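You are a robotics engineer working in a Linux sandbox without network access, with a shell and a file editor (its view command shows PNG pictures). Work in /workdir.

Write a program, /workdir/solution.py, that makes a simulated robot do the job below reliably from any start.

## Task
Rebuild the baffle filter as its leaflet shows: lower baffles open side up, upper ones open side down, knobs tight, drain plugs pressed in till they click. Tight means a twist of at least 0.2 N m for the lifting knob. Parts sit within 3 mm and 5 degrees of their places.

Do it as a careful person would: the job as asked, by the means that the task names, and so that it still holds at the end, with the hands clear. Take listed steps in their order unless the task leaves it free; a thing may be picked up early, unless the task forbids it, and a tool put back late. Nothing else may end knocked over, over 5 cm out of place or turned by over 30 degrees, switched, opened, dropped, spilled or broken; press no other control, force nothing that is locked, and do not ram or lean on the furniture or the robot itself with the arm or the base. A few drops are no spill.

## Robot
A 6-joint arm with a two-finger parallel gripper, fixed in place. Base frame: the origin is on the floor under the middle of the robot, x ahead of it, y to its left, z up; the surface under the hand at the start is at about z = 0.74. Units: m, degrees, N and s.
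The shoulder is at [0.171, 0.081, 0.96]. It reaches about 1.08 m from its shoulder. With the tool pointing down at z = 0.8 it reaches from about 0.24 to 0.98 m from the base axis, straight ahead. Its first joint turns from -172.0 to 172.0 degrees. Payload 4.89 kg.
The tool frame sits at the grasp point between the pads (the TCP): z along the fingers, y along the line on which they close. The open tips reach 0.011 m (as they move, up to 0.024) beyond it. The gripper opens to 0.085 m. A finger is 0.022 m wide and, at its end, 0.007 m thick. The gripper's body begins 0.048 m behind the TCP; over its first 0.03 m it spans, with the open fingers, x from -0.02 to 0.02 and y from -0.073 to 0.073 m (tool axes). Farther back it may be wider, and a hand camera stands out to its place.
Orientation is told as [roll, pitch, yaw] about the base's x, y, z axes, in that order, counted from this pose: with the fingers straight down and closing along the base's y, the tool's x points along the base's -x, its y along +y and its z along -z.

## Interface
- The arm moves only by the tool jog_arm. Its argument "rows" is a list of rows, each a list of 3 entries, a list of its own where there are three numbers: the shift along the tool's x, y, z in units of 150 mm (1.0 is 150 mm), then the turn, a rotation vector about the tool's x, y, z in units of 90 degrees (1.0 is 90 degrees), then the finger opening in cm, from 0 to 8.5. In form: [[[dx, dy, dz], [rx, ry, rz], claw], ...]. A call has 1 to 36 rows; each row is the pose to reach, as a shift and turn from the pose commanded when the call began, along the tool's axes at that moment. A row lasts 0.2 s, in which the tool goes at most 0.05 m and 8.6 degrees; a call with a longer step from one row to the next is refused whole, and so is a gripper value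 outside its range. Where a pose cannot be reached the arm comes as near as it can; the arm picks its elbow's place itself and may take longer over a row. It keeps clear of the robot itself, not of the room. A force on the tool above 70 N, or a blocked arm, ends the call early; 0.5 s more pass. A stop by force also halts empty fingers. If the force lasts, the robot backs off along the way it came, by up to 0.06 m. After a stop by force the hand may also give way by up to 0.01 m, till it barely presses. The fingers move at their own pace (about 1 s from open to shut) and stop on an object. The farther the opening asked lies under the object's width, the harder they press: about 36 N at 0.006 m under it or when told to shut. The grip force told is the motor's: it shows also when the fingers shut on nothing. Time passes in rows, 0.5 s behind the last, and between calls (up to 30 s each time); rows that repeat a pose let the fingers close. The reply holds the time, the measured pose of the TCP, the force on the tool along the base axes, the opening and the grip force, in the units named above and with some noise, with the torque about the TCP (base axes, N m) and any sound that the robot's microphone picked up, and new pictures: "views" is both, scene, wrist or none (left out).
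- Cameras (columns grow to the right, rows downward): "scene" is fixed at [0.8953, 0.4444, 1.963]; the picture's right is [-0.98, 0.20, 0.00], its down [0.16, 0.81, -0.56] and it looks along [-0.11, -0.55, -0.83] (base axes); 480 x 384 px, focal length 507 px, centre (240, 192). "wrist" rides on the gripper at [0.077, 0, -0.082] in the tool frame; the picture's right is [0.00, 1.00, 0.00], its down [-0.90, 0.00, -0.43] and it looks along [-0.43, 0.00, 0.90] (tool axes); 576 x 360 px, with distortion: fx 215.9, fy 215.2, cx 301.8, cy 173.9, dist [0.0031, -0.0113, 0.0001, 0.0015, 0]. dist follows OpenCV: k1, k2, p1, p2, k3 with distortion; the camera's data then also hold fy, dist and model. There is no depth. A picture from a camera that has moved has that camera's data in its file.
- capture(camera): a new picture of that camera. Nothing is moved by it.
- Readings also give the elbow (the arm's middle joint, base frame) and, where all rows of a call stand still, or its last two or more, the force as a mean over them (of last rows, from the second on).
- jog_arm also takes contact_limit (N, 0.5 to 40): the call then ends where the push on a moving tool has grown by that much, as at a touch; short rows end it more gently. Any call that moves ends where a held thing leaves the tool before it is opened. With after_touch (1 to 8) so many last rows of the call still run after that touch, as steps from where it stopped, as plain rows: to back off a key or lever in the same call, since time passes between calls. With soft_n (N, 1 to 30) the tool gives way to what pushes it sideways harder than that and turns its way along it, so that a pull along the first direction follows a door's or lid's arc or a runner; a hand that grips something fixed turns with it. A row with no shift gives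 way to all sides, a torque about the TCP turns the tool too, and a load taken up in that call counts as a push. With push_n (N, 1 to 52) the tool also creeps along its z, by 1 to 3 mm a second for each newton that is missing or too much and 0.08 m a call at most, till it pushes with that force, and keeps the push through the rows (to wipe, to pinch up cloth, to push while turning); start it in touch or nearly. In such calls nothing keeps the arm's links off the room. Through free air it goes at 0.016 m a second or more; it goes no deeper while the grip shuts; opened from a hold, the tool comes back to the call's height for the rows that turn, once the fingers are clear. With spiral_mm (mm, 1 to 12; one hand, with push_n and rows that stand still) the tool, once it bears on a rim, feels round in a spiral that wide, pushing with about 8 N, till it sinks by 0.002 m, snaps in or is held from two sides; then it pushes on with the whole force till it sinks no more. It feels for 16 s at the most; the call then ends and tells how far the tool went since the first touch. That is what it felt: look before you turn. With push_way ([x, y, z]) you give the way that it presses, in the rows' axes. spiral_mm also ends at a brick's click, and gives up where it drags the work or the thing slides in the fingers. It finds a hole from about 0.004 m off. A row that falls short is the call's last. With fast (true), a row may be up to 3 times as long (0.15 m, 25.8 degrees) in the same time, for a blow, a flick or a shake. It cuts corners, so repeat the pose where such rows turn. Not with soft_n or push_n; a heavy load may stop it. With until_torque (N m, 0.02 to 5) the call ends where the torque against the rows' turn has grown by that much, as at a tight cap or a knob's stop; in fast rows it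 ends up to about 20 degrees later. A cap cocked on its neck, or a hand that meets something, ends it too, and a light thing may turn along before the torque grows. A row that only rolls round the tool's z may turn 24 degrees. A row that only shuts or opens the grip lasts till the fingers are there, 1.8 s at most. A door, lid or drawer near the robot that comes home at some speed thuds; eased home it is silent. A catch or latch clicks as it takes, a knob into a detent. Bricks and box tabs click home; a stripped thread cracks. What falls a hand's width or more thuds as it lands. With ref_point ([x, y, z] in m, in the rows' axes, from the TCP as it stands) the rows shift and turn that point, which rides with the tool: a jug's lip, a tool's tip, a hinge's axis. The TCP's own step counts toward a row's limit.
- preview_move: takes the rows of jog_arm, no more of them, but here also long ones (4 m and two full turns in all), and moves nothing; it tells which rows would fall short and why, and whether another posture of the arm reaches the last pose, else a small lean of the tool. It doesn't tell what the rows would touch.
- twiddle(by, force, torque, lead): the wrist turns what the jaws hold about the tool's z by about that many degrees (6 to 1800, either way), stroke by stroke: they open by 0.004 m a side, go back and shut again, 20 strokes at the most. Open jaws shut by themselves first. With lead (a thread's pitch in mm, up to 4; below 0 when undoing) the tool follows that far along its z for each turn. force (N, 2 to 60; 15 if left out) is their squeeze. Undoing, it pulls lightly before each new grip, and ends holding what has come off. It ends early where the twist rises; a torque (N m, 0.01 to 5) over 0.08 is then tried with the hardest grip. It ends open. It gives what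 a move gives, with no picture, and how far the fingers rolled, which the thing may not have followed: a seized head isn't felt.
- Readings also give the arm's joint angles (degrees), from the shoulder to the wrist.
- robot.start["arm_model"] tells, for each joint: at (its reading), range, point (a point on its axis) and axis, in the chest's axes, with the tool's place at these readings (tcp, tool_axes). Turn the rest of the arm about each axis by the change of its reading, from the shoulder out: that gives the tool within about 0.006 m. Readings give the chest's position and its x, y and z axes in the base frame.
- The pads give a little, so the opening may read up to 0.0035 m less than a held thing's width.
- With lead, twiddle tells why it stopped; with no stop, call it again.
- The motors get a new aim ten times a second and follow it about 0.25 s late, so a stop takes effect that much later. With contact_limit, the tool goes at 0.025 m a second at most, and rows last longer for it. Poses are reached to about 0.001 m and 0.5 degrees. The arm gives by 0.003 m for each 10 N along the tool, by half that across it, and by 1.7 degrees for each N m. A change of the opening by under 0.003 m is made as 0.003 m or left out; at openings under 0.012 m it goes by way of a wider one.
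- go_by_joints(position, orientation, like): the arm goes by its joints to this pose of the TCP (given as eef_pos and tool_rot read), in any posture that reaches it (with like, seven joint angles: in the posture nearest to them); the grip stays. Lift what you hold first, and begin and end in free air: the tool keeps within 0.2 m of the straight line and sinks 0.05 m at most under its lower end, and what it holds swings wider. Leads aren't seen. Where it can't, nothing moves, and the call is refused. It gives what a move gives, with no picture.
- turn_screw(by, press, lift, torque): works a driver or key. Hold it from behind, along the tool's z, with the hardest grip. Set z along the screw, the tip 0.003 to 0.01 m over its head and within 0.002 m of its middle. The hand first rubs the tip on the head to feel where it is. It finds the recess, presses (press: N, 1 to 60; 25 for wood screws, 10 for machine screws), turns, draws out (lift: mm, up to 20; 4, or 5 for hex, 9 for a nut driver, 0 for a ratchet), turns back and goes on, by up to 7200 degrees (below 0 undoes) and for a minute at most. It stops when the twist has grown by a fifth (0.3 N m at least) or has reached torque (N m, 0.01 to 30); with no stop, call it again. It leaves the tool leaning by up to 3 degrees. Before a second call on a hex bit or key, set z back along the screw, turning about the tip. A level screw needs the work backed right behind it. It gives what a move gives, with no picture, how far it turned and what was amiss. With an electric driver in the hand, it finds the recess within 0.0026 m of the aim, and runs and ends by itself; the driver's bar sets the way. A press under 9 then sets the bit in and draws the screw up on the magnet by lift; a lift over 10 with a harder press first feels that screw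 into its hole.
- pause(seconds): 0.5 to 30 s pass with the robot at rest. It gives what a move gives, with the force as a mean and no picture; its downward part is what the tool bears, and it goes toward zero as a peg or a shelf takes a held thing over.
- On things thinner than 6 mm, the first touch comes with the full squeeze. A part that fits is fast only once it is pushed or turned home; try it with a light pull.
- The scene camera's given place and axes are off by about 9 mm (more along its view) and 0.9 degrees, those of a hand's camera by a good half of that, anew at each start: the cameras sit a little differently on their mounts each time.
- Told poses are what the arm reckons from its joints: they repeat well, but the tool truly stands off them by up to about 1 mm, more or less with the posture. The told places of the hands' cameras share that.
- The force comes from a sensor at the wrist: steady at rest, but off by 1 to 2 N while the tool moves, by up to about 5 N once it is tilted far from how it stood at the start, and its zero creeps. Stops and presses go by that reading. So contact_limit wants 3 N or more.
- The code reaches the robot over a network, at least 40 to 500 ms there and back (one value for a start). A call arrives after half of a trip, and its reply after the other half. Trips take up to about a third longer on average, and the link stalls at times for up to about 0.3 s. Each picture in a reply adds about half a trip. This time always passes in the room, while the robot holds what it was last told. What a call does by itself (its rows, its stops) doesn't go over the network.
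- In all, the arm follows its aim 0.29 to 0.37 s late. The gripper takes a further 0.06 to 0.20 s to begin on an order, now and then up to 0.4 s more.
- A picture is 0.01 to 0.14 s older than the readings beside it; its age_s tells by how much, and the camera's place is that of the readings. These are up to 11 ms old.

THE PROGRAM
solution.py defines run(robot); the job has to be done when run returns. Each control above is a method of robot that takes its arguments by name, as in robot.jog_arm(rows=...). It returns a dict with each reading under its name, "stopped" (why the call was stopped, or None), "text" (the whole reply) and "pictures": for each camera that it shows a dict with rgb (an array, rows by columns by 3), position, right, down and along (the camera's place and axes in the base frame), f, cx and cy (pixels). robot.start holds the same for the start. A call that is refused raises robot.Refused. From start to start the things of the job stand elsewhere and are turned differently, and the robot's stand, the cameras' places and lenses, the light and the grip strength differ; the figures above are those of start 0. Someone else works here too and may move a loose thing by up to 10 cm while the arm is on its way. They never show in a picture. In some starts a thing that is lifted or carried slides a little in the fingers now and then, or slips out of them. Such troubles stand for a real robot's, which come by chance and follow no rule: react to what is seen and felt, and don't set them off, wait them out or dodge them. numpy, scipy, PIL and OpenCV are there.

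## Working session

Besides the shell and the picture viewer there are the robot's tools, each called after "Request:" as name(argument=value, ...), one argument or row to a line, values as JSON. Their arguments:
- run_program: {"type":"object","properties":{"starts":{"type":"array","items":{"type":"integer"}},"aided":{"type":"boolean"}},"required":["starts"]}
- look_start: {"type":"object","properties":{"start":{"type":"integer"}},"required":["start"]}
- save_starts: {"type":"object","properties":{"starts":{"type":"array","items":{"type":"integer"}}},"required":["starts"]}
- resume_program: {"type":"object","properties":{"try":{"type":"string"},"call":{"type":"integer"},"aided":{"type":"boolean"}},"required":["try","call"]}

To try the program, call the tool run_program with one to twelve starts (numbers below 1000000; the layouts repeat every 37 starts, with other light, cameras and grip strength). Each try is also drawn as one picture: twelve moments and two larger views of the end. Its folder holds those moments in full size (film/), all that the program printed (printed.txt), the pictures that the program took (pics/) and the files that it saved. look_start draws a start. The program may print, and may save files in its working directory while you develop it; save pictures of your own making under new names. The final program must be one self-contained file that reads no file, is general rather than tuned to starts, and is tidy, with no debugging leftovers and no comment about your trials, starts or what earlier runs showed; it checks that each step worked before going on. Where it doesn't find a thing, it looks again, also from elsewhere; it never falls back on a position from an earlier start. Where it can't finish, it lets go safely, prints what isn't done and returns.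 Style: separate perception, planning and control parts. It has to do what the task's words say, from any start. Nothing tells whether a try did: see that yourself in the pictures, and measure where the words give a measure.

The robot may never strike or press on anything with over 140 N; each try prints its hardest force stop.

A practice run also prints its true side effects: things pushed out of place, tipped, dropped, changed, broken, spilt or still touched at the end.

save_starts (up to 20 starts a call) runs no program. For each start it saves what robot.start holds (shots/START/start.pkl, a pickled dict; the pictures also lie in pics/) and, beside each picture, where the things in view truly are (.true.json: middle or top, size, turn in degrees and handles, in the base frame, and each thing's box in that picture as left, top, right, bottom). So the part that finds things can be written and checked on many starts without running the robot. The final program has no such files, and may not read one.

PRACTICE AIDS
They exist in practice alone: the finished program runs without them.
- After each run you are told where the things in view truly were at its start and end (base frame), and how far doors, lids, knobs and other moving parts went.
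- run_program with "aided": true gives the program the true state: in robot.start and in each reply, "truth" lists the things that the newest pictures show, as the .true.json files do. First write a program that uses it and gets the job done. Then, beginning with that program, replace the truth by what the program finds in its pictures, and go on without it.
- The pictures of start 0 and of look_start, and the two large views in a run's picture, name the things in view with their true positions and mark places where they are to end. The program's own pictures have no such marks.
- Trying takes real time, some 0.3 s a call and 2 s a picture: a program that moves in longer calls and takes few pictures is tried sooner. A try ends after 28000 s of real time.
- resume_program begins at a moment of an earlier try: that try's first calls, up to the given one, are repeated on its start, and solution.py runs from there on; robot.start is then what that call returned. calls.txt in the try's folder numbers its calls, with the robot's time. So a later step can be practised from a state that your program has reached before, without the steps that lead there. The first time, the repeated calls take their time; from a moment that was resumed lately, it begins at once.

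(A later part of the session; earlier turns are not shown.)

```bash
cd /workdir && cat src/a_geometry.py src/m_control.py
```

```text
"""Rebuilds the baffle filter: lower baffles, upper baffles, keeper bars, knobs, plugs.

The file has five parts:
  Geometry    rigid poses and the shapes of the parts, the bench and the hand
  Perception  finding the bench, the frame and the parts by fitting their edges to pictures
  Planning    reach, clearance, grasps, places to set a part down and ways between them
  Control     the calls to the robot
  Job         the steps of the leaflet, each checked before the next

Lengths are in metres and angles in degrees; shapes are drawn in millimetres.
A pose is a 4 x 4 matrix in the base frame unless its name says otherwise.
"""
from collections import Counter, defaultdict, namedtuple
from dataclasses import dataclass, replace
from functools import cached_property, lru_cache
from itertools import product

import cv2
import numpy as np
from scipy.optimize import linprog
from scipy.spatial import ConvexHull
from scipy.spatial.transform import Rotation

# =====================================================================================
# Geometry
# =====================================================================================

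MM = 0.001
UP = np.array([0.0, 0.0, 1.0])
FINGERS_DOWN = np.diag([-1.0, 1.0, -1.0, 1.0])


def make_pose(position=(0, 0, 0), axes=np.eye(3)):
    """A pose, or a stack of poses, from positions and axes."""
    position, axes = np.asarray(position, float), np.asarray(axes, float)
    pose = np.zeros(np.broadcast_shapes(position.shape[:-1], axes.shape[:-2]) + (4, 4))
    pose[..., :3, :3], pose[..., :3, 3], pose[..., 3, 3] = axes, position, 1
    return pose


def shift(x=0.0, y=0.0, z=0.0):
    return make_pose(np.stack(np.broadcast_arrays(x, y, z), -1))


def spin(axis, degrees):
    vector = np.multiply.outer(degrees, np.eye(3)["xyz".index(axis)])
    return make_pose(axes=Rotation.from_rotvec(vector, degrees=True).as_matrix())


def inverse(pose):
    return np.linalg.inv(pose)


def carry(pose, points):
    """Points given in a pose's own axes, told in the axes that the pose is given in."""
    return np.asarray(points) @ pose[:3, :3].T + pose[:3, 3]


def unit(vectors):
    return vectors / np.maximum(np.linalg.norm(vectors, axis=-1, keepdims=True), 1e-12)


def dot(a, b):
    return (a * b).sum(-1)


def angle_between(a, b):
    return np.degrees(np.arccos(np.clip(dot(unit(a), unit(b)), -1, 1)))


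def distance(a, b):
    return np.linalg.norm(a[..., :3, 3] - b[..., :3, 3], axis=-1)


def turn_between(a, b):
    cosine = (np.einsum("...ij,...ij", a[..., :3, :3], b[..., :3, :3]) - 1) / 2
    return np.degrees(np.arccos(np.clip(cosine, -1, 1)))


def heading(pose):
    """The direction of a pose's x axis about the vertical."""
    return np.degrees(np.arctan2(pose[1, 0], pose[0, 0]))


def tool_pose(reading):
    axes = Rotation.from_euler("xyz", reading["tool_rot"], degrees=True).as_matrix()
    return make_pose(reading["eef_pos"], axes) @ FINGERS_DOWN


def nudged(pose, step):
    """The pose shifted by step[:3] and turned about its origin by step[3:] (radians)."""
    return make_pose(pose[:3, 3] + step[:3], Rotation.from_rotvec(step[3:]).as_matrix() @ pose[:3, :3])


def raised(pose, height):
    return shift(z=height) @ pose


def step_between(start, goal):
    """The step that nudges one pose into another."""
    turn = Rotation.from_matrix(goal[:3, :3] @ start[:3, :3].T).as_rotvec()
    return np.r_[goal[:3, 3] - start[:3, 3], turn]


def aligning(a, b):
    """The least rotation that brings direction a onto direction b."""
    return Rotation.from_rotvec(unit(np.cross(a, b)) * angle_between(a, b), degrees=True).as_matrix()


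def level_grid(xs, ys):
    """Points that span a level rectangle."""
    return np.array([(x, y, 0) for x in np.linspace(*xs, 11) for y in np.linspace(*ys, 11)])


def box(x0, x1, y0, y1, z0, z1):
    return np.array(list(product((x0, x1), (y0, y1), (z0, z1))), float)


def turned(profile, x=0.0, y=0.0, sides=20):
    """Corners of a body turned about an upright axis, from its (radius, height) profile."""
    angles = np.arange(sides) * 2 * np.pi / sides
    return np.array([(x + r * np.cos(a), y + r * np.sin(a), z) for r, z in profile for a in angles])


def with_twins(solids):
    """The solids and their copies, half a turn about z."""
    return [np.array(solid, float) * sign for solid in solids for sign in ((1, 1, 1), (-1, -1, 1))]


class Shape:
    """A union of convex solids, with sample points along the edges that a camera can see.

    Holes are drawn as solids too; they show their rim and hide nothing.
    """

    def __init__(self, solids, holes=(), spacing=1.5):
        pieces = [self._sample(np.asarray(corners) * MM, spacing * MM) for corners in (*solids, *holes)]
        bodies = pieces[:len(solids)]
        self.corners = [np.asarray(corners) * MM for corners in solids]
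        self.outlines = [np.vstack([corners, edges[:, 0]]) for corners, (_, edges) in zip(self.corners, bodies)]
        self.planes = np.vstack([planes for planes, _ in bodies]).astype(np.float32)
        self.first_planes = np.cumsum([0] + [len(planes) for planes, _ in bodies[:-1]])
        edges = [edges[~self._flush(edges)] for _, edges in bodies]
        for _, rim in pieces[len(solids):]:
            edges.append(rim[(np.abs(rim[:, 2:, 2]) > 0.99).any(1)])
        self.points, self.tangents, self.normals_a, self.normals_b = np.vstack(edges).transpose(1, 0, 2)
        self.creased = dot(self.normals_a, self.normals_b) < 0.85
        self.size = np.ptp(np.vstack(self.corners), axis=0)

    @staticmethod
    def _sample(corners, spacing):
        """The faces of a convex solid, and (point, tangent, normal, normal) along its edges."""
        hull = ConvexHull(corners)
        face = (hull.equations[:, :3] @ hull.equations[:, :3].T > 0.9995).argmax(1)
        samples = []
        for i, neighbours in enumerate(hull.neighbors):
            for opposite, j in enumerate(neighbours):
                if j > i and face[i] != face[j]:
                    a, b = corners[np.delete(hull.simplices[i], opposite)]
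                    count = max(1, round((np.linalg.norm(b - a) / spacing) ** 0.7))
                    rest = (unit(b - a), hull.equations[i, :3], hull.equations[j, :3])
                    samples += [(a + (b - a) * (k + 0.5) / count, *rest) for k in range(count)]
        return hull.equations[np.unique(face)], np.array(samples)

    def _flush(self, edges):
        """Which edge samples lie where two solids run smoothly into each other."""
        points, _, a, b = edges.transpose(1, 0, 2)
        flush = np.zeros(len(points), bool)
        for normal, other in ((a, b), (b, a)):
            outward = unit(other - normal * dot(normal, other)[:, None]) * 0.2 * MM
            above = points + normal * 0.05 * MM
            flush |= self.contains(above - outward) & ~self.contains(above + outward)
        return flush

    def contains(self, points):
        heights = points @ self.planes[:, :3].T + self.planes[:, 3]
        return (np.maximum.reduceat(heights, self.first_planes, axis=1) < 0).any(1)

    def hides(self, points, eye):
        """Which points this shape hides from the eye; both are in the shape's own axes."""
        normals, offsets = self.planes[:, :3].T, self.planes[:, 3] + 0.03 * MM
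        near = (points + unit(eye - points) * 0.3 * MM).astype(np.float32) @ normals + offsets
        fall = near - (eye.astype(np.float32) @ normals + offsets)
        crossing = near / np.where(np.abs(fall) < 1e-9, 1e-9, fall)
        enters = np.maximum.reduceat(np.where(fall > -1e-9, crossing, 0), self.first_planes, axis=1)
        leaves = np.minimum.reduceat(np.where(fall > -1e-9, 1, crossing), self.first_planes, axis=1)
        return (np.maximum(enters, 0) < np.minimum(leaves, 1)).any(1)

    def visible(self, eye):
        """Indices of the edge samples that show as outlines or creases from the eye."""
        a, b = (dot(eye - self.points, normals) > 0 for normals in (self.normals_a, self.normals_b))
        index = np.flatnonzero((a != b) | (self.creased & a))
        return index[~self.hides(self.points[index], eye)]


def frame_shape():
    """The frame: x along it, y across it, z up from its underside."""
    solids = [
        [(x, y, z) for x in (-164, 164) for y, z in ((86, 0), (102, 0), (102, 28), (88, 28), (86, 24))],
        box(-130.6, 130.6, 66, 86, 0, 6),
        [(x, y, z) for y in (-86, 86) for x, z in ((130.6, 0), (135, 0), (135, 22), (132.6, 22), (130.6, 16.5))],
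        box(160.6, 164, -86, 86, 0, 22),
        box(135, 160.6, -86, 86, 0, 3),
        turned([(9.15, 3), (9.15, 22)], x=147.4),
        turned([(2.95, 28), (2.95, 50)], y=94, sides=10),
    ]
    for x in (-110, 110):
        solids.append(turned([(2.9, 28), (2.9, 40), (1.9, 42)], x, 94, sides=10))
    for x in range(-92, 93, 46):
        post, tab = ((7.15, 6), (7.15, 20), (5.15, 26)), ((2.7, 26), (1.3, 32))
        for start, profile in ((72, post), (79, tab)):
            solids.append([(x + side * w, y, z) for side in (-1, 1) for y in (start, 86) for w, z in profile])
    return Shape(with_twins(solids), with_twins([turned([(5.45, 19), (5.45, 22)], x=147.4)]), spacing=2.5)


FRAME = frame_shape()

# The bench: x toward the leaflet, y to the left, z up from the middle of the mat's top.
MAT_SIZE = np.array([359, 878]) * MM
MAT_THICKNESS = 10 * MM
TABLE_HEIGHT = 0.74
TABLE_FRONT, BACK_WALL, RIGHT_WALL, TABLE_LEFT = -0.44, 0.374, -0.62, 0.60
TABLE_MIDDLE = np.array([TABLE_FRONT + BACK_WALL, RIGHT_WALL + TABLE_LEFT]) / 2
TABLE_SIZE = np.array([BACK_WALL - TABLE_FRONT, TABLE_LEFT - RIGHT_WALL])
MAT = Shape([box(-179.5, 179.5, -439, 439, -10, 0)])
HOLDERS = Shape([turned([(2.5, 0), (2.5, 9)], 148.5, y, sides=8) for y in (-226, -276)]
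                + [turned([(7.5, 0), (7.5, 12)], 148.5, y, sides=12) for y in (-336, -386)])
LEAFLET_FOOT, LEAFLET_SIDE, LEAFLET_SLOPE = 0.192, 0.213, 1.83
LEAFLET = Shape([[(x, y, z) for y in (-215, 215) for x, z in ((192, -10), (335, 260), (374, 260), (374, -10))]], spacing=9)

Kind = namedtuple("Kind", "name count colour round shape")

# Each part has its origin where it is held, and z up as it finally sits; a baffle opens toward z.
BAFFLE = Kind("baffle", 11, "pale", False, Shape(
    with_twins([box(-85, 85, 13.7, 15, -7, 7), box(-85, 85, 3.25, 13.7, -7, -5.7)])
    + [box(-77, 77, -3.25, 3.25, -7, -5.7)]))
BAR = Kind("keeper bar", 2, "dark", False, Shape(
    [box(-128, 128, -14.8, 14.8, -5.4, 5.4)],
    [turned([(3.65, 2), (3.65, 5.4)], x, 7.7, sides=16) for x in (-110, 0, 110)]))
KNOB = Kind("knob", 2, "dark", True, Shape(
    [turned([(11, -8.5), (13.7, -6), (13.7, 6), (11, 9)]), turned([(6.3, -18), (6.3, -8.5)])],
    [turned([(3.4, -18), (3.4, -15)], sides=16)]))
PLUG = Kind("drain plug", 2, "red", True, Shape(
    [turned([(7.9, -6.1), (7.9, 6.1)]), turned([(2.9, -15.2), (4.2, -13), (4.2, -6.1)])]))


@dataclass(eq=False)
class Thing:
    """Something with a shape at a pose. A loose part also keeps the views that it was measured in."""
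    shape: Shape
    pose: np.ndarray
    kind: Kind = None
    views: tuple = ()

    @property
    def position(self):
        return self.pose[:3, 3]

    def hides(self, points, eye):
        into = inverse(self.pose)
        return self.shape.hides(carry(into, points), carry(into, eye))


FULLY_OPEN = 85 * MM


def tip_depth(opening):
    """How far the fingertips stand out beyond the TCP at this opening."""
    return np.sqrt(0.0575 ** 2 - (opening / 2 - 0.0057) ** 2) - 0.033


def finger_solids(opening):
    """Pads and linkages of both fingers in the tool's axes (mm)."""
    face, tip = opening / 2 / MM, tip_depth(opening) / MM
    swing = np.arcsin(0.037 / 0.0575) - np.arcsin((opening / 2 - 0.0057) / 0.0575)
    knuckle = np.array([30.6 + 31.5 * np.cos(swing), -87.3 + 31.5 * np.sin(swing)])

    def slab(half_width, outline):
        return [(x, y, z) for x in (-half_width, half_width) for y, z in outline]

    return with_twins([
        box(-11, 11, face, face + 7.5, tip - 37.5, tip),
        slab(11, [(face + 7.5, tip - 16), (face + 13, tip - 22), (face + 15, tip - 40), (face, tip - 40)]),
        slab(14, [(face + 2, tip - 39), (face + 28, tip - 45), (knuckle[0] + 8, knuckle[1] + 3),
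                  (knuckle[0] + 6, knuckle[1] - 8), (25, -90)]),
        slab(19.5, [(face + 1, tip - 43), (face + 12, tip - 39), (20, -80), (7, -76)]),
    ])


PALM = [turned([(34, -62), (41, -92), (41, -185)], sides=16)]
KNUCKLES = [box(-20, 20, -22, 22, -90, -48)]
HAND_CAMERA = [box(56, 108, -24, 24, -118, -68), box(35, 70, -10, 10, -128, -95)]
HAND_BLOCK = [box(-66, -35, -20, 20, -132, -84)]


@lru_cache(maxsize=None)
def hand_shape(opening_mm):
    return Shape(finger_solids(opening_mm * MM) + PALM, spacing=6)


# =====================================================================================
# Control
# =====================================================================================

class Interrupted(Exception):
    """A move ended before its goal."""


def paced(poses, stride, turn, eased=False):
    """One pose a row along a chain of poses, at a mean stride and turn for each row."""
    efforts = np.maximum(distance(poses[:-1], poses[1:]) / stride, turn_between(poses[:-1], poses[1:]) / turn)
    marks = np.r_[0, np.cumsum(efforts + 1e-9)]
    if marks[-1] < 0.004:
        return []
    count = int(np.ceil(marks[-1]))
    shares = np.arange(1, count + 1) / count
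    if eased:
        shares = shares * shares * (3 - 2 * shares)
    rows = []
    for place in np.interp(shares * marks[-1], marks, np.arange(len(poses))):
        i = min(int(place), len(poses) - 2)
        rows.append(nudged(poses[i], step_between(poses[i], poses[i + 1]) * (place - i)))
    return rows


class Arm:
    """Sends poses to the robot and keeps track of the pose last commanded."""

    def __init__(self, robot):
        self.robot, self.reading = robot, robot.start
        self.aim, self.opening = self.tool, min(robot.start["gripper_width"], FULLY_OPEN)

    @property
    def tool(self):
        return tool_pose(self.reading)

    @property
    def width(self):
        return self.reading["gripper_width"]

    @property
    def force(self):
        return np.array(self.reading.get("mean force", self.reading["force"]))

    @property
    def roll(self):
        return self.reading["joint angles"][-1]

    def jog(self, rows, **options):
        """One call; rows are (shift, rotation vector, opening) from the commanded pose, in the tool's axes."""
        table = [[[float(x) / 0.15 for x in move], [float(x) / 90 for x in turn], float(opening) * 100]
                 for move, turn, opening in rows]
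        self.reading = self.robot.jog_arm(rows=table, **options)
        move, turn, self.opening = rows[-1]
        self.aim = self.aim @ make_pose(move, Rotation.from_rotvec(turn, degrees=True).as_matrix())
        if self.reading["stopped"]:
            self.aim = self.tool
        return self.reading

    def follow(self, steps, picture=False, **options):
        """Go through (pose, opening) steps, a row each. Tells why it stopped early, or None."""
        steps = list(steps) + [steps[-1]] * (2 if picture else 0)
        while steps:
            rows, into_tool = [], inverse(self.aim)
            while steps and len(rows) < 36 and (not rows or turn_between(self.aim, steps[0][0]) < 150):
                pose, opening = steps.pop(0)
                local = into_tool @ pose
                rows.append((local[:3, 3], Rotation.from_matrix(local[:3, :3]).as_rotvec(degrees=True), opening))
            views = {"views": "wrist"} if picture and not steps else {}
            if self.jog(rows, **options, **views)["stopped"]:
                return self.reading["stopped"]
        return None

    def travel(self, legs, opening=None, picture=False):
        """Go along legs through free air; the fingers change to the opening on the way."""
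        opening = self.opening if opening is None else opening
        poses = [pose for leg in legs for pose in paced(leg, 0.05, 14, eased=True)] or [legs[-1][-1]]
        stop = self.follow([(pose, opening) for pose in poses], picture, fast=True)
        if stop:
            raise Interrupted(stop)
        self.aim = nudged(self.aim, step_between(self.aim, self.tool) * (0.8, 0.8, 0.8, 0.3, 0.3, 0.3))

    def line(self, poses, stride, opening=None):
        """Steps along straight lines from the commanded pose through the given ones."""
        opening = self.opening if opening is None else opening
        legs = [paced(np.stack(pair), stride, 6) for pair in zip([self.aim, *poses], poses)]
        return [(pose, opening) for leg in legs for pose in leg] or [(poses[-1], opening)]

    def feel(self, poses, force):
        """Creep through the poses till something pushes back; tells whether it did."""
        return self.follow(self.line(poses, 5 * MM), contact_limit=force) is not None

    def grip(self, opening):
        self.follow([(self.aim, opening)])
        return self.width

    def hold_still(self):
        """Stand still for a picture."""
        if self.follow([(self.aim, self.opening)], picture=True):
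            self.follow([(self.aim, self.opening)], picture=True)

    def wind(self, to_roll, opening, advance=0.0, **options):
        """Roll the tool about its z till the last joint reads this angle. Tells why it stopped early, or None."""
        angle = to_roll - self.roll
        shares = np.linspace(0, 1, int(abs(angle) / 23.5) + 2)
        rows = [((0, 0, advance * angle / 360 * share), (0, 0, angle * share), opening) for share in shares]
        return self.jog(rows if opening != self.opening else rows[1:], **options)["stopped"]

    def twist(self, degrees):
        """Turn the tool a little about its z; gives the torque that resists the turn."""
        self.jog([((0, 0, 0), (0, 0, degrees), self.opening)])
        return -self.tool[:3, 2] @ self.reading["torque"]

    def push(self, force):
        """Press along the tool's z with this force for a while and come off again; gives what was heard."""
        pressed = self.jog([((0, 0, 0), (0, 0, 0), self.opening)] * 15, push_n=force)
        self.jog([((0, 0, -back), (0, 0, 0), self.opening) for back in (0.02, 0.04, 0.06, 0.06, 0.06)])
        self.aim = self.tool
        return str(pressed.get("heard") or "")
```

```bash
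cd /workdir && cat src/g_space.py src/h_moves.py
```

```text
# =====================================================================================
# Planning
# =====================================================================================

Posture = namedtuple("Posture", "reachable roll zero_roll joints")


class Kinematics:
    """The arm's posture for a tool pose: three parallel joints, a wrist set off to the side, a roll joint."""

    SIDE_OFFSET, WRIST_LINK, HAND_LENGTH = 0.134, 0.100, 0.242
    SPAN = (0.25, 0.808)
    ROLL_LIMIT = 170

    def __init__(self, start):
        self.shoulder = np.add(start["chest position"], start["arm_model"]["point"][0])

    def posture(self, tools, slack=0):
        """Whether the poses can be reached, their last joint's angle and zero, and the wrist joints' places.

        With slack 1 the margins of reach are given up, as is fine for poses that are only passed through.
        """
        along, tool_x = tools[..., :3, 2], tools[..., :3, 0]
        wrist = tools[..., :3, 3] - self.HAND_LENGTH * along - self.shoulder
        radius = np.hypot(wrist[..., 0], wrist[..., 1])
        base = np.arctan2(wrist[..., 1], wrist[..., 0]) - np.arcsin(self.SIDE_OFFSET / np.maximum(radius, 0.15))
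        side = np.stack([-np.sin(base), np.cos(base), np.zeros_like(base)], -1)
        zero_roll = unit(np.cross(side, along))
        link = wrist + self.WRIST_LINK * zero_roll
        forearm = link - self.SIDE_OFFSET * side
        span = np.linalg.norm(forearm, axis=-1)
        roll = np.degrees(np.arctan2(dot(np.cross(zero_roll, tool_x), along), dot(zero_roll, tool_x)))
        reachable = ((span > self.SPAN[0]) & (span < self.SPAN[1] + 6 * MM * slack) & (radius > 0.3 - 0.05 * slack)
                     & (np.abs(roll) < self.ROLL_LIMIT + 4 * slack) & (np.abs(dot(side, along)) < 0.9))
        return Posture(reachable, roll, zero_roll, np.stack([wrist, link, forearm], -2) + self.shoulder)

    def blend(self, start, goal, fractions):
        """Poses on the straight way between two, turned so that the last joint never passes its stop."""
        fractions = np.asarray(fractions)[:, None]
        tools = start + fractions[..., None] * (goal - start)
        along = tools[:, :3, 2] = unit(tools[:, :3, 2])
        first, last = self.posture(np.stack([start, goal])).roll
        roll, zero = np.radians(first + fractions * (last - first)), self.posture(tools).zero_roll
        tools[:, :3, 0] = zero * np.cos(roll) + np.cross(along, zero) * np.sin(roll)
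        tools[:, :3, 1] = np.cross(along, tools[:, :3, 0])
        return tools

    def radius(self, positions):
        return np.linalg.norm((positions - self.shoulder)[..., :2], axis=-1)


def surface_points(solids, spacing):
    """Points along the edges and the face diagonals of convex solids (mm in, metres out)."""
    points = []
    for corners in map(np.asarray, solids):
        for i, j in {tuple(sorted(pair)) for face in ConvexHull(corners).simplices for pair in zip(face, np.roll(face, 1))}:
            count = int(np.linalg.norm(corners[i] - corners[j]) / spacing) + 2
            points.append(np.linspace(corners[i], corners[j], count))
    points = np.vstack(points)
    return points[np.unique(np.round(points / (spacing / 2)), axis=0, return_index=True)[1]] * MM


@lru_cache(maxsize=None)
def hand_points(opening_mm):
    """Points on the fingertips and on the rest of the hand, in the tool's axes."""
    fingers = finger_solids(opening_mm * MM)
    tips = surface_points(fingers[:4], 4)
    tips = np.vstack([tips[tips[:, 2] > tip_depth(opening_mm * MM) - 30 * MM], np.vstack(fingers[:2]) * MM])
    return tips, surface_points(fingers[4:] + PALM + KNUCKLES + HAND_CAMERA + HAND_BLOCK, 24)


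JOINT_BALL = 0.068 * unit(np.array([p for p in product((-1, 0, 1), (-1, 0, 1), (-1, 0)) if any(p)], float))


class Terrain:
    """The height of everything that the arm can run into, on a millimetre grid over the bench."""

    CORNER, CELLS = np.array([-0.50, -0.70]), (950, 1450)

    def __init__(self, bench, things):
        self.bench, self.into_bench = bench, inverse(bench)
        layer = np.full(self.CELLS, -MAT_THICKNESS, np.float32)
        solids = [carry(self.into_bench @ thing.pose, corners)
                  for thing in (Thing(MAT, bench), *things) for corners in thing.shape.corners]
        for corners in sorted(solids, key=lambda corners: corners[:, 2].max()):
            outline = np.round((corners[:, 1::-1] - self.CORNER[::-1]) / MM).astype(np.int32)
            cv2.fillConvexPoly(layer, cv2.convexHull(outline), float(corners[:, 2].max()))
        self.heights = np.maximum(layer, self.room())

    @classmethod
    @lru_cache(maxsize=None)
    def room(cls):
        """Table, leaflet and walls."""
        x, y = (cls.CORNER[k] + np.arange(cls.CELLS[k]) * MM for k in (0, 1))
        x, y = x[:, None], y[None]
        leaflet = np.clip((x - LEAFLET_FOOT) * LEAFLET_SLOPE, 0, 0.275) * (np.abs(y) < LEAFLET_SIDE)
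        return np.where((x > BACK_WALL) | (y < RIGHT_WALL), 3.0, leaflet - MAT_THICKNESS).astype(np.float32)

    @cached_property
    def tight(self):
        return cv2.dilate(self.heights, np.ones((3, 3), np.uint8))

    @cached_property
    def wide(self):
        return cv2.dilate(self.heights, np.ones((19, 19), np.uint8))

    @cached_property
    def room_around(self):
        """Each cell's distance from the nearest thing, step or table edge."""
        level = self.heights[::3, ::3]
        steps = cv2.morphologyEx(level, cv2.MORPH_GRADIENT, np.ones((3, 3), np.uint8)) > MM
        free = (level < MM) & ~steps
        free[:int((TABLE_FRONT - self.CORNER[0]) / MM / 3)] = False
        free[:, int((TABLE_LEFT - self.CORNER[1]) / MM / 3):] = False
        room = cv2.distanceTransform(free.astype(np.uint8), cv2.DIST_L2, 3) * 3 * MM
        return room.repeat(3, 0).repeat(3, 1)

    def read(self, grid, points):
        """A grid's values under points given in the bench's axes."""
        i, j = (np.clip(((points[..., k] - self.CORNER[k]) / MM + 0.5).astype(int), 0, self.CELLS[k] - 1) for k in (0, 1))
        return grid[i, j]

    def under(self, grid, points):
        return self.read(grid, carry(self.into_bench, points))

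    def height_under(self, points):
        return self.under(self.heights, points) + self.bench[2, 3]

    def gap(self, grid, poses, points, floor=-1.0):
        """For each pose, the least height of its points over a grid."""
        poses = self.into_bench @ poses
        placed = points @ poses[:, :3, :3].transpose(0, 2, 1) + poses[:, None, :3, 3]
        return (placed[..., 2] - np.maximum(self.read(grid, placed), floor)).min(1)


class Space:
    """Where the arm can be, and how it gets there. With a margin under 1 the hand may brush things."""

    TRAVEL_GAP = 14 * MM
    UNSEEN = 20 * MM    # on its way the hand stays over anything this high that may have been put down

    def __init__(self, kinematics, terrain, margin=1):
        self.kinematics, self.terrain = kinematics, terrain
        self.tip_gap, self.bulk_gap = 1.2 * MM * margin, 4 * MM * margin

    def joint_gap(self, posture):
        balls = make_pose(posture.joints.reshape(-1, 3))
        return self.terrain.gap(self.terrain.wide, balls, JOINT_BALL).reshape(-1, 3).min(1)

    def fits(self, tools, openings):
        """Which tool poses can be reached without touching anything, at each of the given openings."""
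        terrain = self.terrain
        posture = self.kinematics.posture(tools)
        good = posture.reachable & (self.joint_gap(posture) > self.bulk_gap)
        for opening in openings:
            tip_points, bulk_points = hand_points(round(opening / MM))
            good[good] = terrain.gap(terrain.tight, tools[good], tip_points) > self.tip_gap
            good[good] = terrain.gap(terrain.wide, tools[good], bulk_points) > self.bulk_gap
        return good

    def shortfall(self, tools, width):
        """How far each pose has to be raised for the fingertips to clear, shut on a part and opened from it."""
        gaps = [self.terrain.gap(self.terrain.tight, tools, hand_points(round(opening / MM))[0])
                for opening in (width, release_opening(width))]
        return np.maximum(self.tip_gap + 0.01 * MM - np.min(gaps, axis=0), 0)

    def lift_needed(self, tools, opening, load=()):
        """How far each pose has to be raised to be safe for travel."""
        points = np.vstack([*hand_points(round(opening / MM)), *load])
        gaps = self.terrain.gap(self.terrain.wide, tools, points, floor=self.UNSEEN)
        return np.maximum(self.TRAVEL_GAP - np.minimum(gaps, self.joint_gap(self.kinematics.posture(tools))), 0)

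    def arch(self, start, goal, opening, load):
        """The straight way between two poses, bent up over what lies between; None if that fails."""
        fractions = np.linspace(0, 1, 49)
        tools = self.kinematics.blend(start, goal, fractions)
        lift = self.lift_needed(tools, opening, load)
        if lift.max() > 0.2:
            return None
        corners = np.r_[np.c_[fractions, lift], [(0, -1), (1, -1)]]
        top = np.sort([i for i in ConvexHull(corners).vertices if i < len(lift)])
        tools[:, 2, 3] += np.interp(fractions, fractions[top], lift[top])
        return tools if self.kinematics.posture(tools, slack=1).reachable.all() else None

    def route(self, start, goal, opening, load=()):
        """Legs of poses that lead clear of everything from start to goal; near a wall by way of the middle."""
        arches = [self.arch(start, goal, opening, load)]
        if arches[0] is None:
            middle = carry(self.terrain.bench, (-0.1, 0, 0.16))
            stops = [start, *(self.upright_at(middle, pose) for pose in (start, goal)), goal]
            arches = [self.arch(a, b, opening, load) for a, b in zip(stops, stops[1:])]
            if any(arch is None for arch in arches):
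                return None
        legs, here = [], start
        for arch in arches:
            legs += [np.stack([here, arch[0]]), arch]
            here = arch[-1]
        return legs + [np.stack([here, goal])]

    def upright_at(self, position, like):
        """The pose at a position with the fingers down and the last joint as in another pose."""
        upright = make_pose(position) @ FINGERS_DOWN
        return upright @ spin("z", self.kinematics.posture(like).roll - self.kinematics.posture(upright).roll)

    def viewpoint(self, points, lens, start, yaws=range(0, 360, 15), tried=()):
        """A free tool pose from which the hand's camera sees the points whole, steeply and from near by.

        `lens` is a view taken with the tool at the origin; `tried` are camera places to keep away from.
        """
        middle = points.mean(0)
        axes = np.array([spin("z", yaw) @ FINGERS_DOWN @ spin("y", pitch) for yaw in yaws for pitch in range(0, 49, 12)])
        rays = unit(np.array([(0, row, 1) for row in (-0.4, -0.25, -0.1)])) @ lens.camera[:3, :3].T
        aims = (lens.eye + np.multiply.outer((0.17, 0.21, 0.25, 0.3, 0.35, 0.41), rays)).reshape(-1, 3)
        tools = (shift(*middle) @ axes[:, None] @ make_pose(-aims)).reshape(-1, 4, 4)
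        local = (points - tools[:, None, :3, 3]) @ tools[:, :3, :3]
        missed = 1 - lens.sample(lens.clear, lens.project(local)).mean(1)
        sights = (tools @ lens.camera)[:, :3, 3] - middle
        turn = self.kinematics.posture(tools).roll - self.kinematics.posture(start).roll
        costs = (40 * missed + np.linalg.norm(sights, axis=1) / 0.06 + (angle_between(sights, UP) / 20) ** 2
                 + np.abs(turn) / 120 + distance(tools, start) / 0.5)
        for eye in tried:
            costs += 10 * (angle_between(sights, eye - middle) < 22)
        for chunk in np.array_split(tools[np.argsort(costs)], 20):
            chunk = chunk[self.fits(chunk, [FULLY_OPEN])]
            chunk = chunk[self.lift_needed(chunk, FULLY_OPEN) == 0]
            if len(chunk):
                return chunk[0]
        return None


# A place in the frame for one part. `poses` are the part's equivalent poses there, in the frame's axes.
# It is lined up `hover` above them, comes to rest `rest` above them, and may be let go `drop` higher still.
Seat = namedtuple("Seat", "name kind poses hover rest drop")


def seat_at(name, kind, place, orientation, turns, hover, rest=0, drop=0):
    poses = shift(*np.multiply(place, MM)) @ spin("z", np.array(turns, float)) @ orientation
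    return Seat(name, kind, poses, hover * MM, rest * MM, drop * MM)


ANY_TURN = range(0, 360, 15)
SEATS = (
    [seat_at(f"lower baffle {k + 1}", BAFFLE, (46 * k - 115, 0, 13), np.eye(4), (90, 270), 48, drop=12) for k in range(6)]
    + [seat_at(f"upper baffle {k + 1}", BAFFLE, (46 * k - 92, 0, 21), spin("x", 180), (90, 270), 40) for k in range(5)]
    + [seat_at(f"keeper bar {k + 1}", BAR, (0, 86.3 * side, 33.4), np.eye(4), [90 - 90 * side], 28)
       for k, side in enumerate((1, -1))]
    + [seat_at(f"knob {k + 1}", KNOB, (0, 94 * side, 56.8), np.eye(4), ANY_TURN, 18, rest=5.6)
       for k, side in enumerate((1, -1))]
    + [seat_at(f"drain plug {k + 1}", PLUG, (147.4 * side, 0, 28.1), np.eye(4), ANY_TURN, 24, rest=7)
       for k, side in enumerate((1, -1))])

LEAN_AT_SEAT = {BAFFLE: 13, BAR: 13, KNOB: 4, PLUG: 36}
BITE = {BAFFLE: 3.5 * MM, BAR: 4 * MM, KNOB: 5.5 * MM, PLUG: 3.5 * MM}    # from a grip's middle to the fingertips
PLAY = {BAFFLE: 3.5 * MM, BAR: 5 * MM, KNOB: 3 * MM, PLUG: 1.5 * MM}    # a part that stops higher has missed its seat
THREAD_PITCH = 1 * MM
TIGHT = 0.29    # N m; the leaflet asks for 0.2
LOOK_BACK = 65 * MM    # how far behind a grasp the hand stops for a last look

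# A way to close the jaws on a part: a pose with y across the grip, its width, and the tool's allowed rolls.
Grip = namedtuple("Grip", "pose width rolls cost")

# A tool pose with the opening to come in with, and the part's pose in the tool's axes once the jaws are shut.
Grasp = namedtuple("Grasp", "tool opening width held cost")

# Taking a part to a tool pose, at its seat or (seat is None) at a free spot.
Move = namedtuple("Move", "part grasp tool seat cost")


def grip_pose(middle, across, inward=-UP):
    inward = unit(inward - across * dot(inward, across))
    return make_pose(middle, np.c_[np.cross(across, inward), across, inward])


def grips_on(part):
    """Across the head or end to end for a round part; across a long one, or on one wall of a trough."""
    size, (_, y, z) = part.shape.size, part.pose[:3, :3].T
    if part.kind.round:
        if abs(z[2]) > 0.9:
            return [Grip(grip_pose(part.position, unit(np.cross(z, way[:3, 0]))), size[0], [0], 0)
                    for way in spin("z", range(0, 180, 15))]
        ends = Grip(grip_pose(carry(part.pose, (0, 0, -4.5 * MM)), z), size[2], [0, 12, -12], 4)
        return [Grip(grip_pose(part.position, unit(np.cross(z, UP))), size[0], [0, 15, -15, 30, -30], 0), ends]
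    if abs(z[2]) < 0.5:
        return []
    up, grips = z * np.sign(z[2]), []
    for along in np.array([0, 10, -10, 25, -25, 45, -45]) * MM:
        middle = carry(part.pose, (along, 0, 0)) + up * (size[2] / 2 - BITE[part.kind])
        grips.append(Grip(grip_pose(middle, y, -up), size[1], [0, 10, -10], 0))
        if part.kind is BAFFLE and z[2] > 0:
            grips += [Grip(grip_pose(middle + y * side, y, -up), 1.3 * MM, range(-48, 49, 8), 4)
                      for side in (14.35 * MM, -14.35 * MM)]
    return grips


def grasps_on(part):
    """Every grasp worth trying, as stacks, whatever is in the way."""
    pitches = [0, 12, -12, 24, -24, 36, -33] + ([48, 57, 60] if part.kind.round else [])
    stacks = []
    for grip in grips_on(part):
        asides = (0, 5.5, -5.5) if part.kind.round else [0]
        choices = product((0, 180), grip.rolls, pitches, asides, (0, 1.5, 3), (16, 10, 7))
        flip, roll, pitch, aside, shallow, room = np.array(list(choices)).T
        corner = -np.sign(pitch) * np.minimum(np.abs(pitch) / 9, 5.5)
        pad = np.clip(corner + aside, -5.5, 5.5) * MM
        hand = spin("y", pitch) @ shift(-pad, 0, BITE[part.kind] - tip_depth(grip.width))
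        start = grip.pose @ shift(z=-shallow * MM) @ spin("z", flip)
        tool, held = start @ spin("x", roll) @ hand, inverse(start @ hand) @ part.pose
        cost = (grip.cost + np.abs(roll) / 10 + np.abs(pitch) / 30 + np.abs(aside) / 5 + shallow / 1.5 + (16 - room) / 5
                + angle_between(tool[:, :3, 2], -UP) / 30)
        if not part.kind.round:
            under_camera = part.shape.size[0] / 2 + held[:, 0, 3] - 0.075
            cost += np.abs(held[:, 0, 3]) / 0.05 + np.abs(under_camera) / 0.03
        opening = np.maximum(grip.width + room * MM, 12.5 * MM)
        stacks.append(Grasp(tool, opening, np.full(len(tool), grip.width), held, cost))
    return Grasp(*map(np.concatenate, zip(*stacks))) if stacks else None


def release_opening(width):
    return max(width + 7 * MM, 12.5 * MM)


def tool_for(goal, held, kind, tool):
    """The tool pose nearest to `tool` that brings a held part to one of the goal's equivalent poses."""
    now = tool @ held
    if kind.round:
        return make_pose(goal[0, :3, 3], aligning(now[:3, 2], goal[0, :3, 2]) @ now[:3, :3]) @ inverse(held)
    return goal[turn_between(goal, now).argmin()] @ inverse(held)


class Planner:
    """Chooses how a part gets to its seat: straight there, or first to a free spot where it lies better."""

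    def __init__(self, kinematics, stock, start, failures=(), margin=1):
        self.kinematics, self.stock, self.start, self.failures = kinematics, stock, start, failures
        self.crowded = Space(kinematics, stock.terrain(), margin)
        self.without = lru_cache(lambda part: Space(kinematics, stock.terrain(without=part), margin))

    def turning(self, tools, start):
        return np.abs(self.kinematics.posture(tools).roll - self.kinematics.posture(start).roll) / 240

    def free_grasps(self, part, free, crowded, wanted):
        """The wanted grasps that the hand can come to and shut in, the cheapest first."""
        every = grasps_on(part)
        if every is None:
            return
        costs = every.cost + self.turning(every.tool, self.start) + distance(every.tool, self.start) / 0.6
        for failure in self.failures:
            costs += 3 * ((distance(every.tool, failure) < 6 * MM) & (turn_between(every.tool, failure) < 10))
        order = np.argsort(costs)
        order = order[(wanted(every.held) & self.kinematics.posture(every.tool).reachable)[order]]
        for chunk in np.array_split(order, len(order) // 60 + 1):
            good = np.zeros(len(chunk), bool)
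            for opening, width in set(zip(every.opening[chunk], every.width[chunk])):
                alike = (every.opening[chunk] == opening) & (every.width[chunk] == width)
                tools = every.tool[chunk[alike]]
                checks = [free.fits(tools, [width]), crowded.fits(tools, [opening])]
                checks += [crowded.fits(tools @ shift(z=-back), [opening]) for back in (LOOK_BACK, LOOK_BACK / 2)]
                good[alike] = np.all(checks, axis=0) & self.kinematics.posture(raised(tools, 0.04), slack=1).reachable
            for i in chunk[good]:
                yield Grasp(every.tool[i], every.opening[i], every.width[i], every.held[i], costs[i])

    def cheapest(self, part, grasps, space, seat, placings):
        """The best pairing of a grasp with one of its placings, which are (tool poses, costs)."""
        best, holds = None, Counter()
        for grasp in grasps:
            if best is not None and grasp.cost + 0.5 > best.cost or len(holds) > 120:
                break
            hold = tuple(np.round(grasp.held[:3, 2:] * (10, 500)).flat)
            holds[hold] += 1
            if holds[hold] > (1 if best is None else 4):
                continue
            tools, costs = placings(grasp)
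            costs = costs + grasp.cost + self.turning(tools, grasp.tool) + angle_between(tools[:, :3, 2], -UP) / 30
            good = self.kinematics.posture(raised(tools, 0.05)).reachable
            good[good] = space.fits(tools[good], [grasp.width, release_opening(grasp.width)])
            if good.any() and (best is None or costs[good].min() < best.cost):
                best = Move(part, grasp, tools[good][costs[good].argmin()], seat, costs[good].min())
        return best

    def to_seat(self, part, seat, free, crowded):
        goals = raised(self.stock.frame.pose @ seat.poses, seat.rest)
        upward = goals[0, 2, :3]

        def wanted(held):
            return angle_between(held[:, :3, :3] @ upward, -UP) <= LEAN_AT_SEAT[part.kind]

        def placings(grasp):
            tools = goals @ inverse(grasp.held)
            drops = np.minimum(free.shortfall(tools, grasp.width), seat.drop)
            return raised(tools, drops), drops / 0.01

        return self.cheapest(part, self.free_grasps(part, free, crowded, wanted), free, seat, placings)

    def resting_poses(self, part, way, terrain):
        """Poses, lying that way, on up to three level spots with room for the part and the hand."""
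        grid = np.mgrid[TABLE_FRONT:BACK_WALL:0.02, RIGHT_WALL:TABLE_LEFT:0.02, 0:1].reshape(3, -1).T
        grid[:, 2] = terrain.read(terrain.heights, grid)
        turns, length = spin("z", range(0, 360, 30)), 0 if part.kind.round else part.shape.size[0]
        spine = np.multiply.outer(np.linspace(-length / 2, length / 2, 7), turns[:, :3, 0])
        room = terrain.read(terrain.room_around, grid[:, None, None] + spine).min(1) - (0.04 if part.kind.round else 0.028)
        spots = carry(terrain.bench, grid)
        costs = (np.linalg.norm(spots - part.position, axis=1) / 0.25 - np.minimum(room.max(1), 0.05) / 0.015
                 + (np.abs(self.kinematics.radius(spots) - 0.62) / 0.13) ** 2 - 2 * grid[:, 2] / MAT_THICKNESS)
        chosen = []
        for i in np.argsort(costs):
            if len(chosen) < 3 and room[i].max() > 0 and all(np.linalg.norm(grid[i] - grid[j]) > 0.12 for j in chosen):
                chosen.append(i)
        height = -(part.shape.points @ way[2, :3]).min()
        return [terrain.bench @ shift(*grid[i] + UP * height) @ turn @ way for i in chosen for turn in turns[room[i] > 0]]

    def to_spot(self, part, goals, free, grasps=None):
        """A move that sets the part down in one of these poses; a round part may be spun about its own axis."""
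        if not goals:
            return None
        goals, upward = np.array(goals), goals[0][2, :3]
        rolls_over = part.kind.round and abs(upward[2]) < 0.5

        def spins(held):
            """The turn about its axis that leaves a lying part with the tool above it."""
            if not rolls_over:
                return np.broadcast_to(np.eye(4), held.shape)
            back = -held[..., 2, :3]
            return spin("z", np.degrees(np.arctan2(upward[1], upward[0]) - np.arctan2(back[..., 1], back[..., 0])))

        def wanted(held):
            return angle_between((held @ inverse(spins(held)))[:, :3, :3] @ upward, -UP) <= 46

        def placings(grasp):
            return goals @ spins(grasp.held) @ inverse(grasp.held), np.arange(len(goals)) / len(goals)

        return self.cheapest(part, grasps or self.free_grasps(part, free, self.crowded, wanted), free, None, placings)

    def staged(self, part, seat):
        """A move to a free spot that brings the part nearer to a pose from which it can be seated."""
        free = self.without(part)
        if not part.kind.round:
            return self.to_spot(part, self.resting_poses(part, make_pose(axes=seat.poses[0, :3, :3]), free.terrain), free)
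        lying = self.resting_poses(part, spin("y", 90), free.terrain)
        if part.kind is KNOB:
            upright = self.resting_poses(part, np.eye(4), free.terrain)
            move = self.to_spot(part, upright, free)
            if move is not None:
                return move
            handy = [pose for pose in lying[:12] if self.to_spot(replace(part, pose=pose), upright, free)]
        else:
            onward = [(self.to_seat(replace(part, pose=pose), seat, free, free), pose) for pose in lying[:24]]
            onward = sorted((each for each in onward if each[0] is not None), key=lambda each: each[0].cost)
            handy = [pose for _, pose in onward]
        return self.to_spot(part, handy, free) or self.to_spot(part, lying, free)

    def put_away(self, part, grasp):
        """A move that sets a part that is in the jaws down on a free spot, the way up that it nearest has."""
        now = replace(part, pose=grasp.tool @ grasp.held)
        ways = [np.eye(4), spin("x", 180)] + ([spin("y", 90)] if part.kind.round else [])
        for way in sorted(ways, key=lambda way: abs(way[2, 2] - now.pose[2, 2])):
            move = self.to_spot(now, self.resting_poses(now, way, self.crowded.terrain), self.crowded, [grasp])
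            if move is not None:
                return move
        return None

    def plan(self, parts, seat):
        """The next move toward filling a seat with one of these parts, or None."""
        parts = sorted(parts, key=lambda part: self.kinematics.radius(part.position))
        moves = []
        for part in parts:
            move = self.to_seat(part, seat, self.without(part), self.crowded)
            if move is not None:
                moves.append(move)
                if move.cost < 3:
                    break
        for part in parts:
            moves = moves or [move for move in [self.staged(part, seat)] if move is not None]
        return min(moves, key=lambda move: move.cost, default=None)


def next_move(kinematics, stock, start, failures, parts, seat):
    """The planner's move, with smaller margins only where none is found otherwise."""
    moves = (Planner(kinematics, stock, start, failures, margin).plan(parts, seat) for margin in (1, 0, -1.5))
    return next((move for move in moves if move is not None), None)
```

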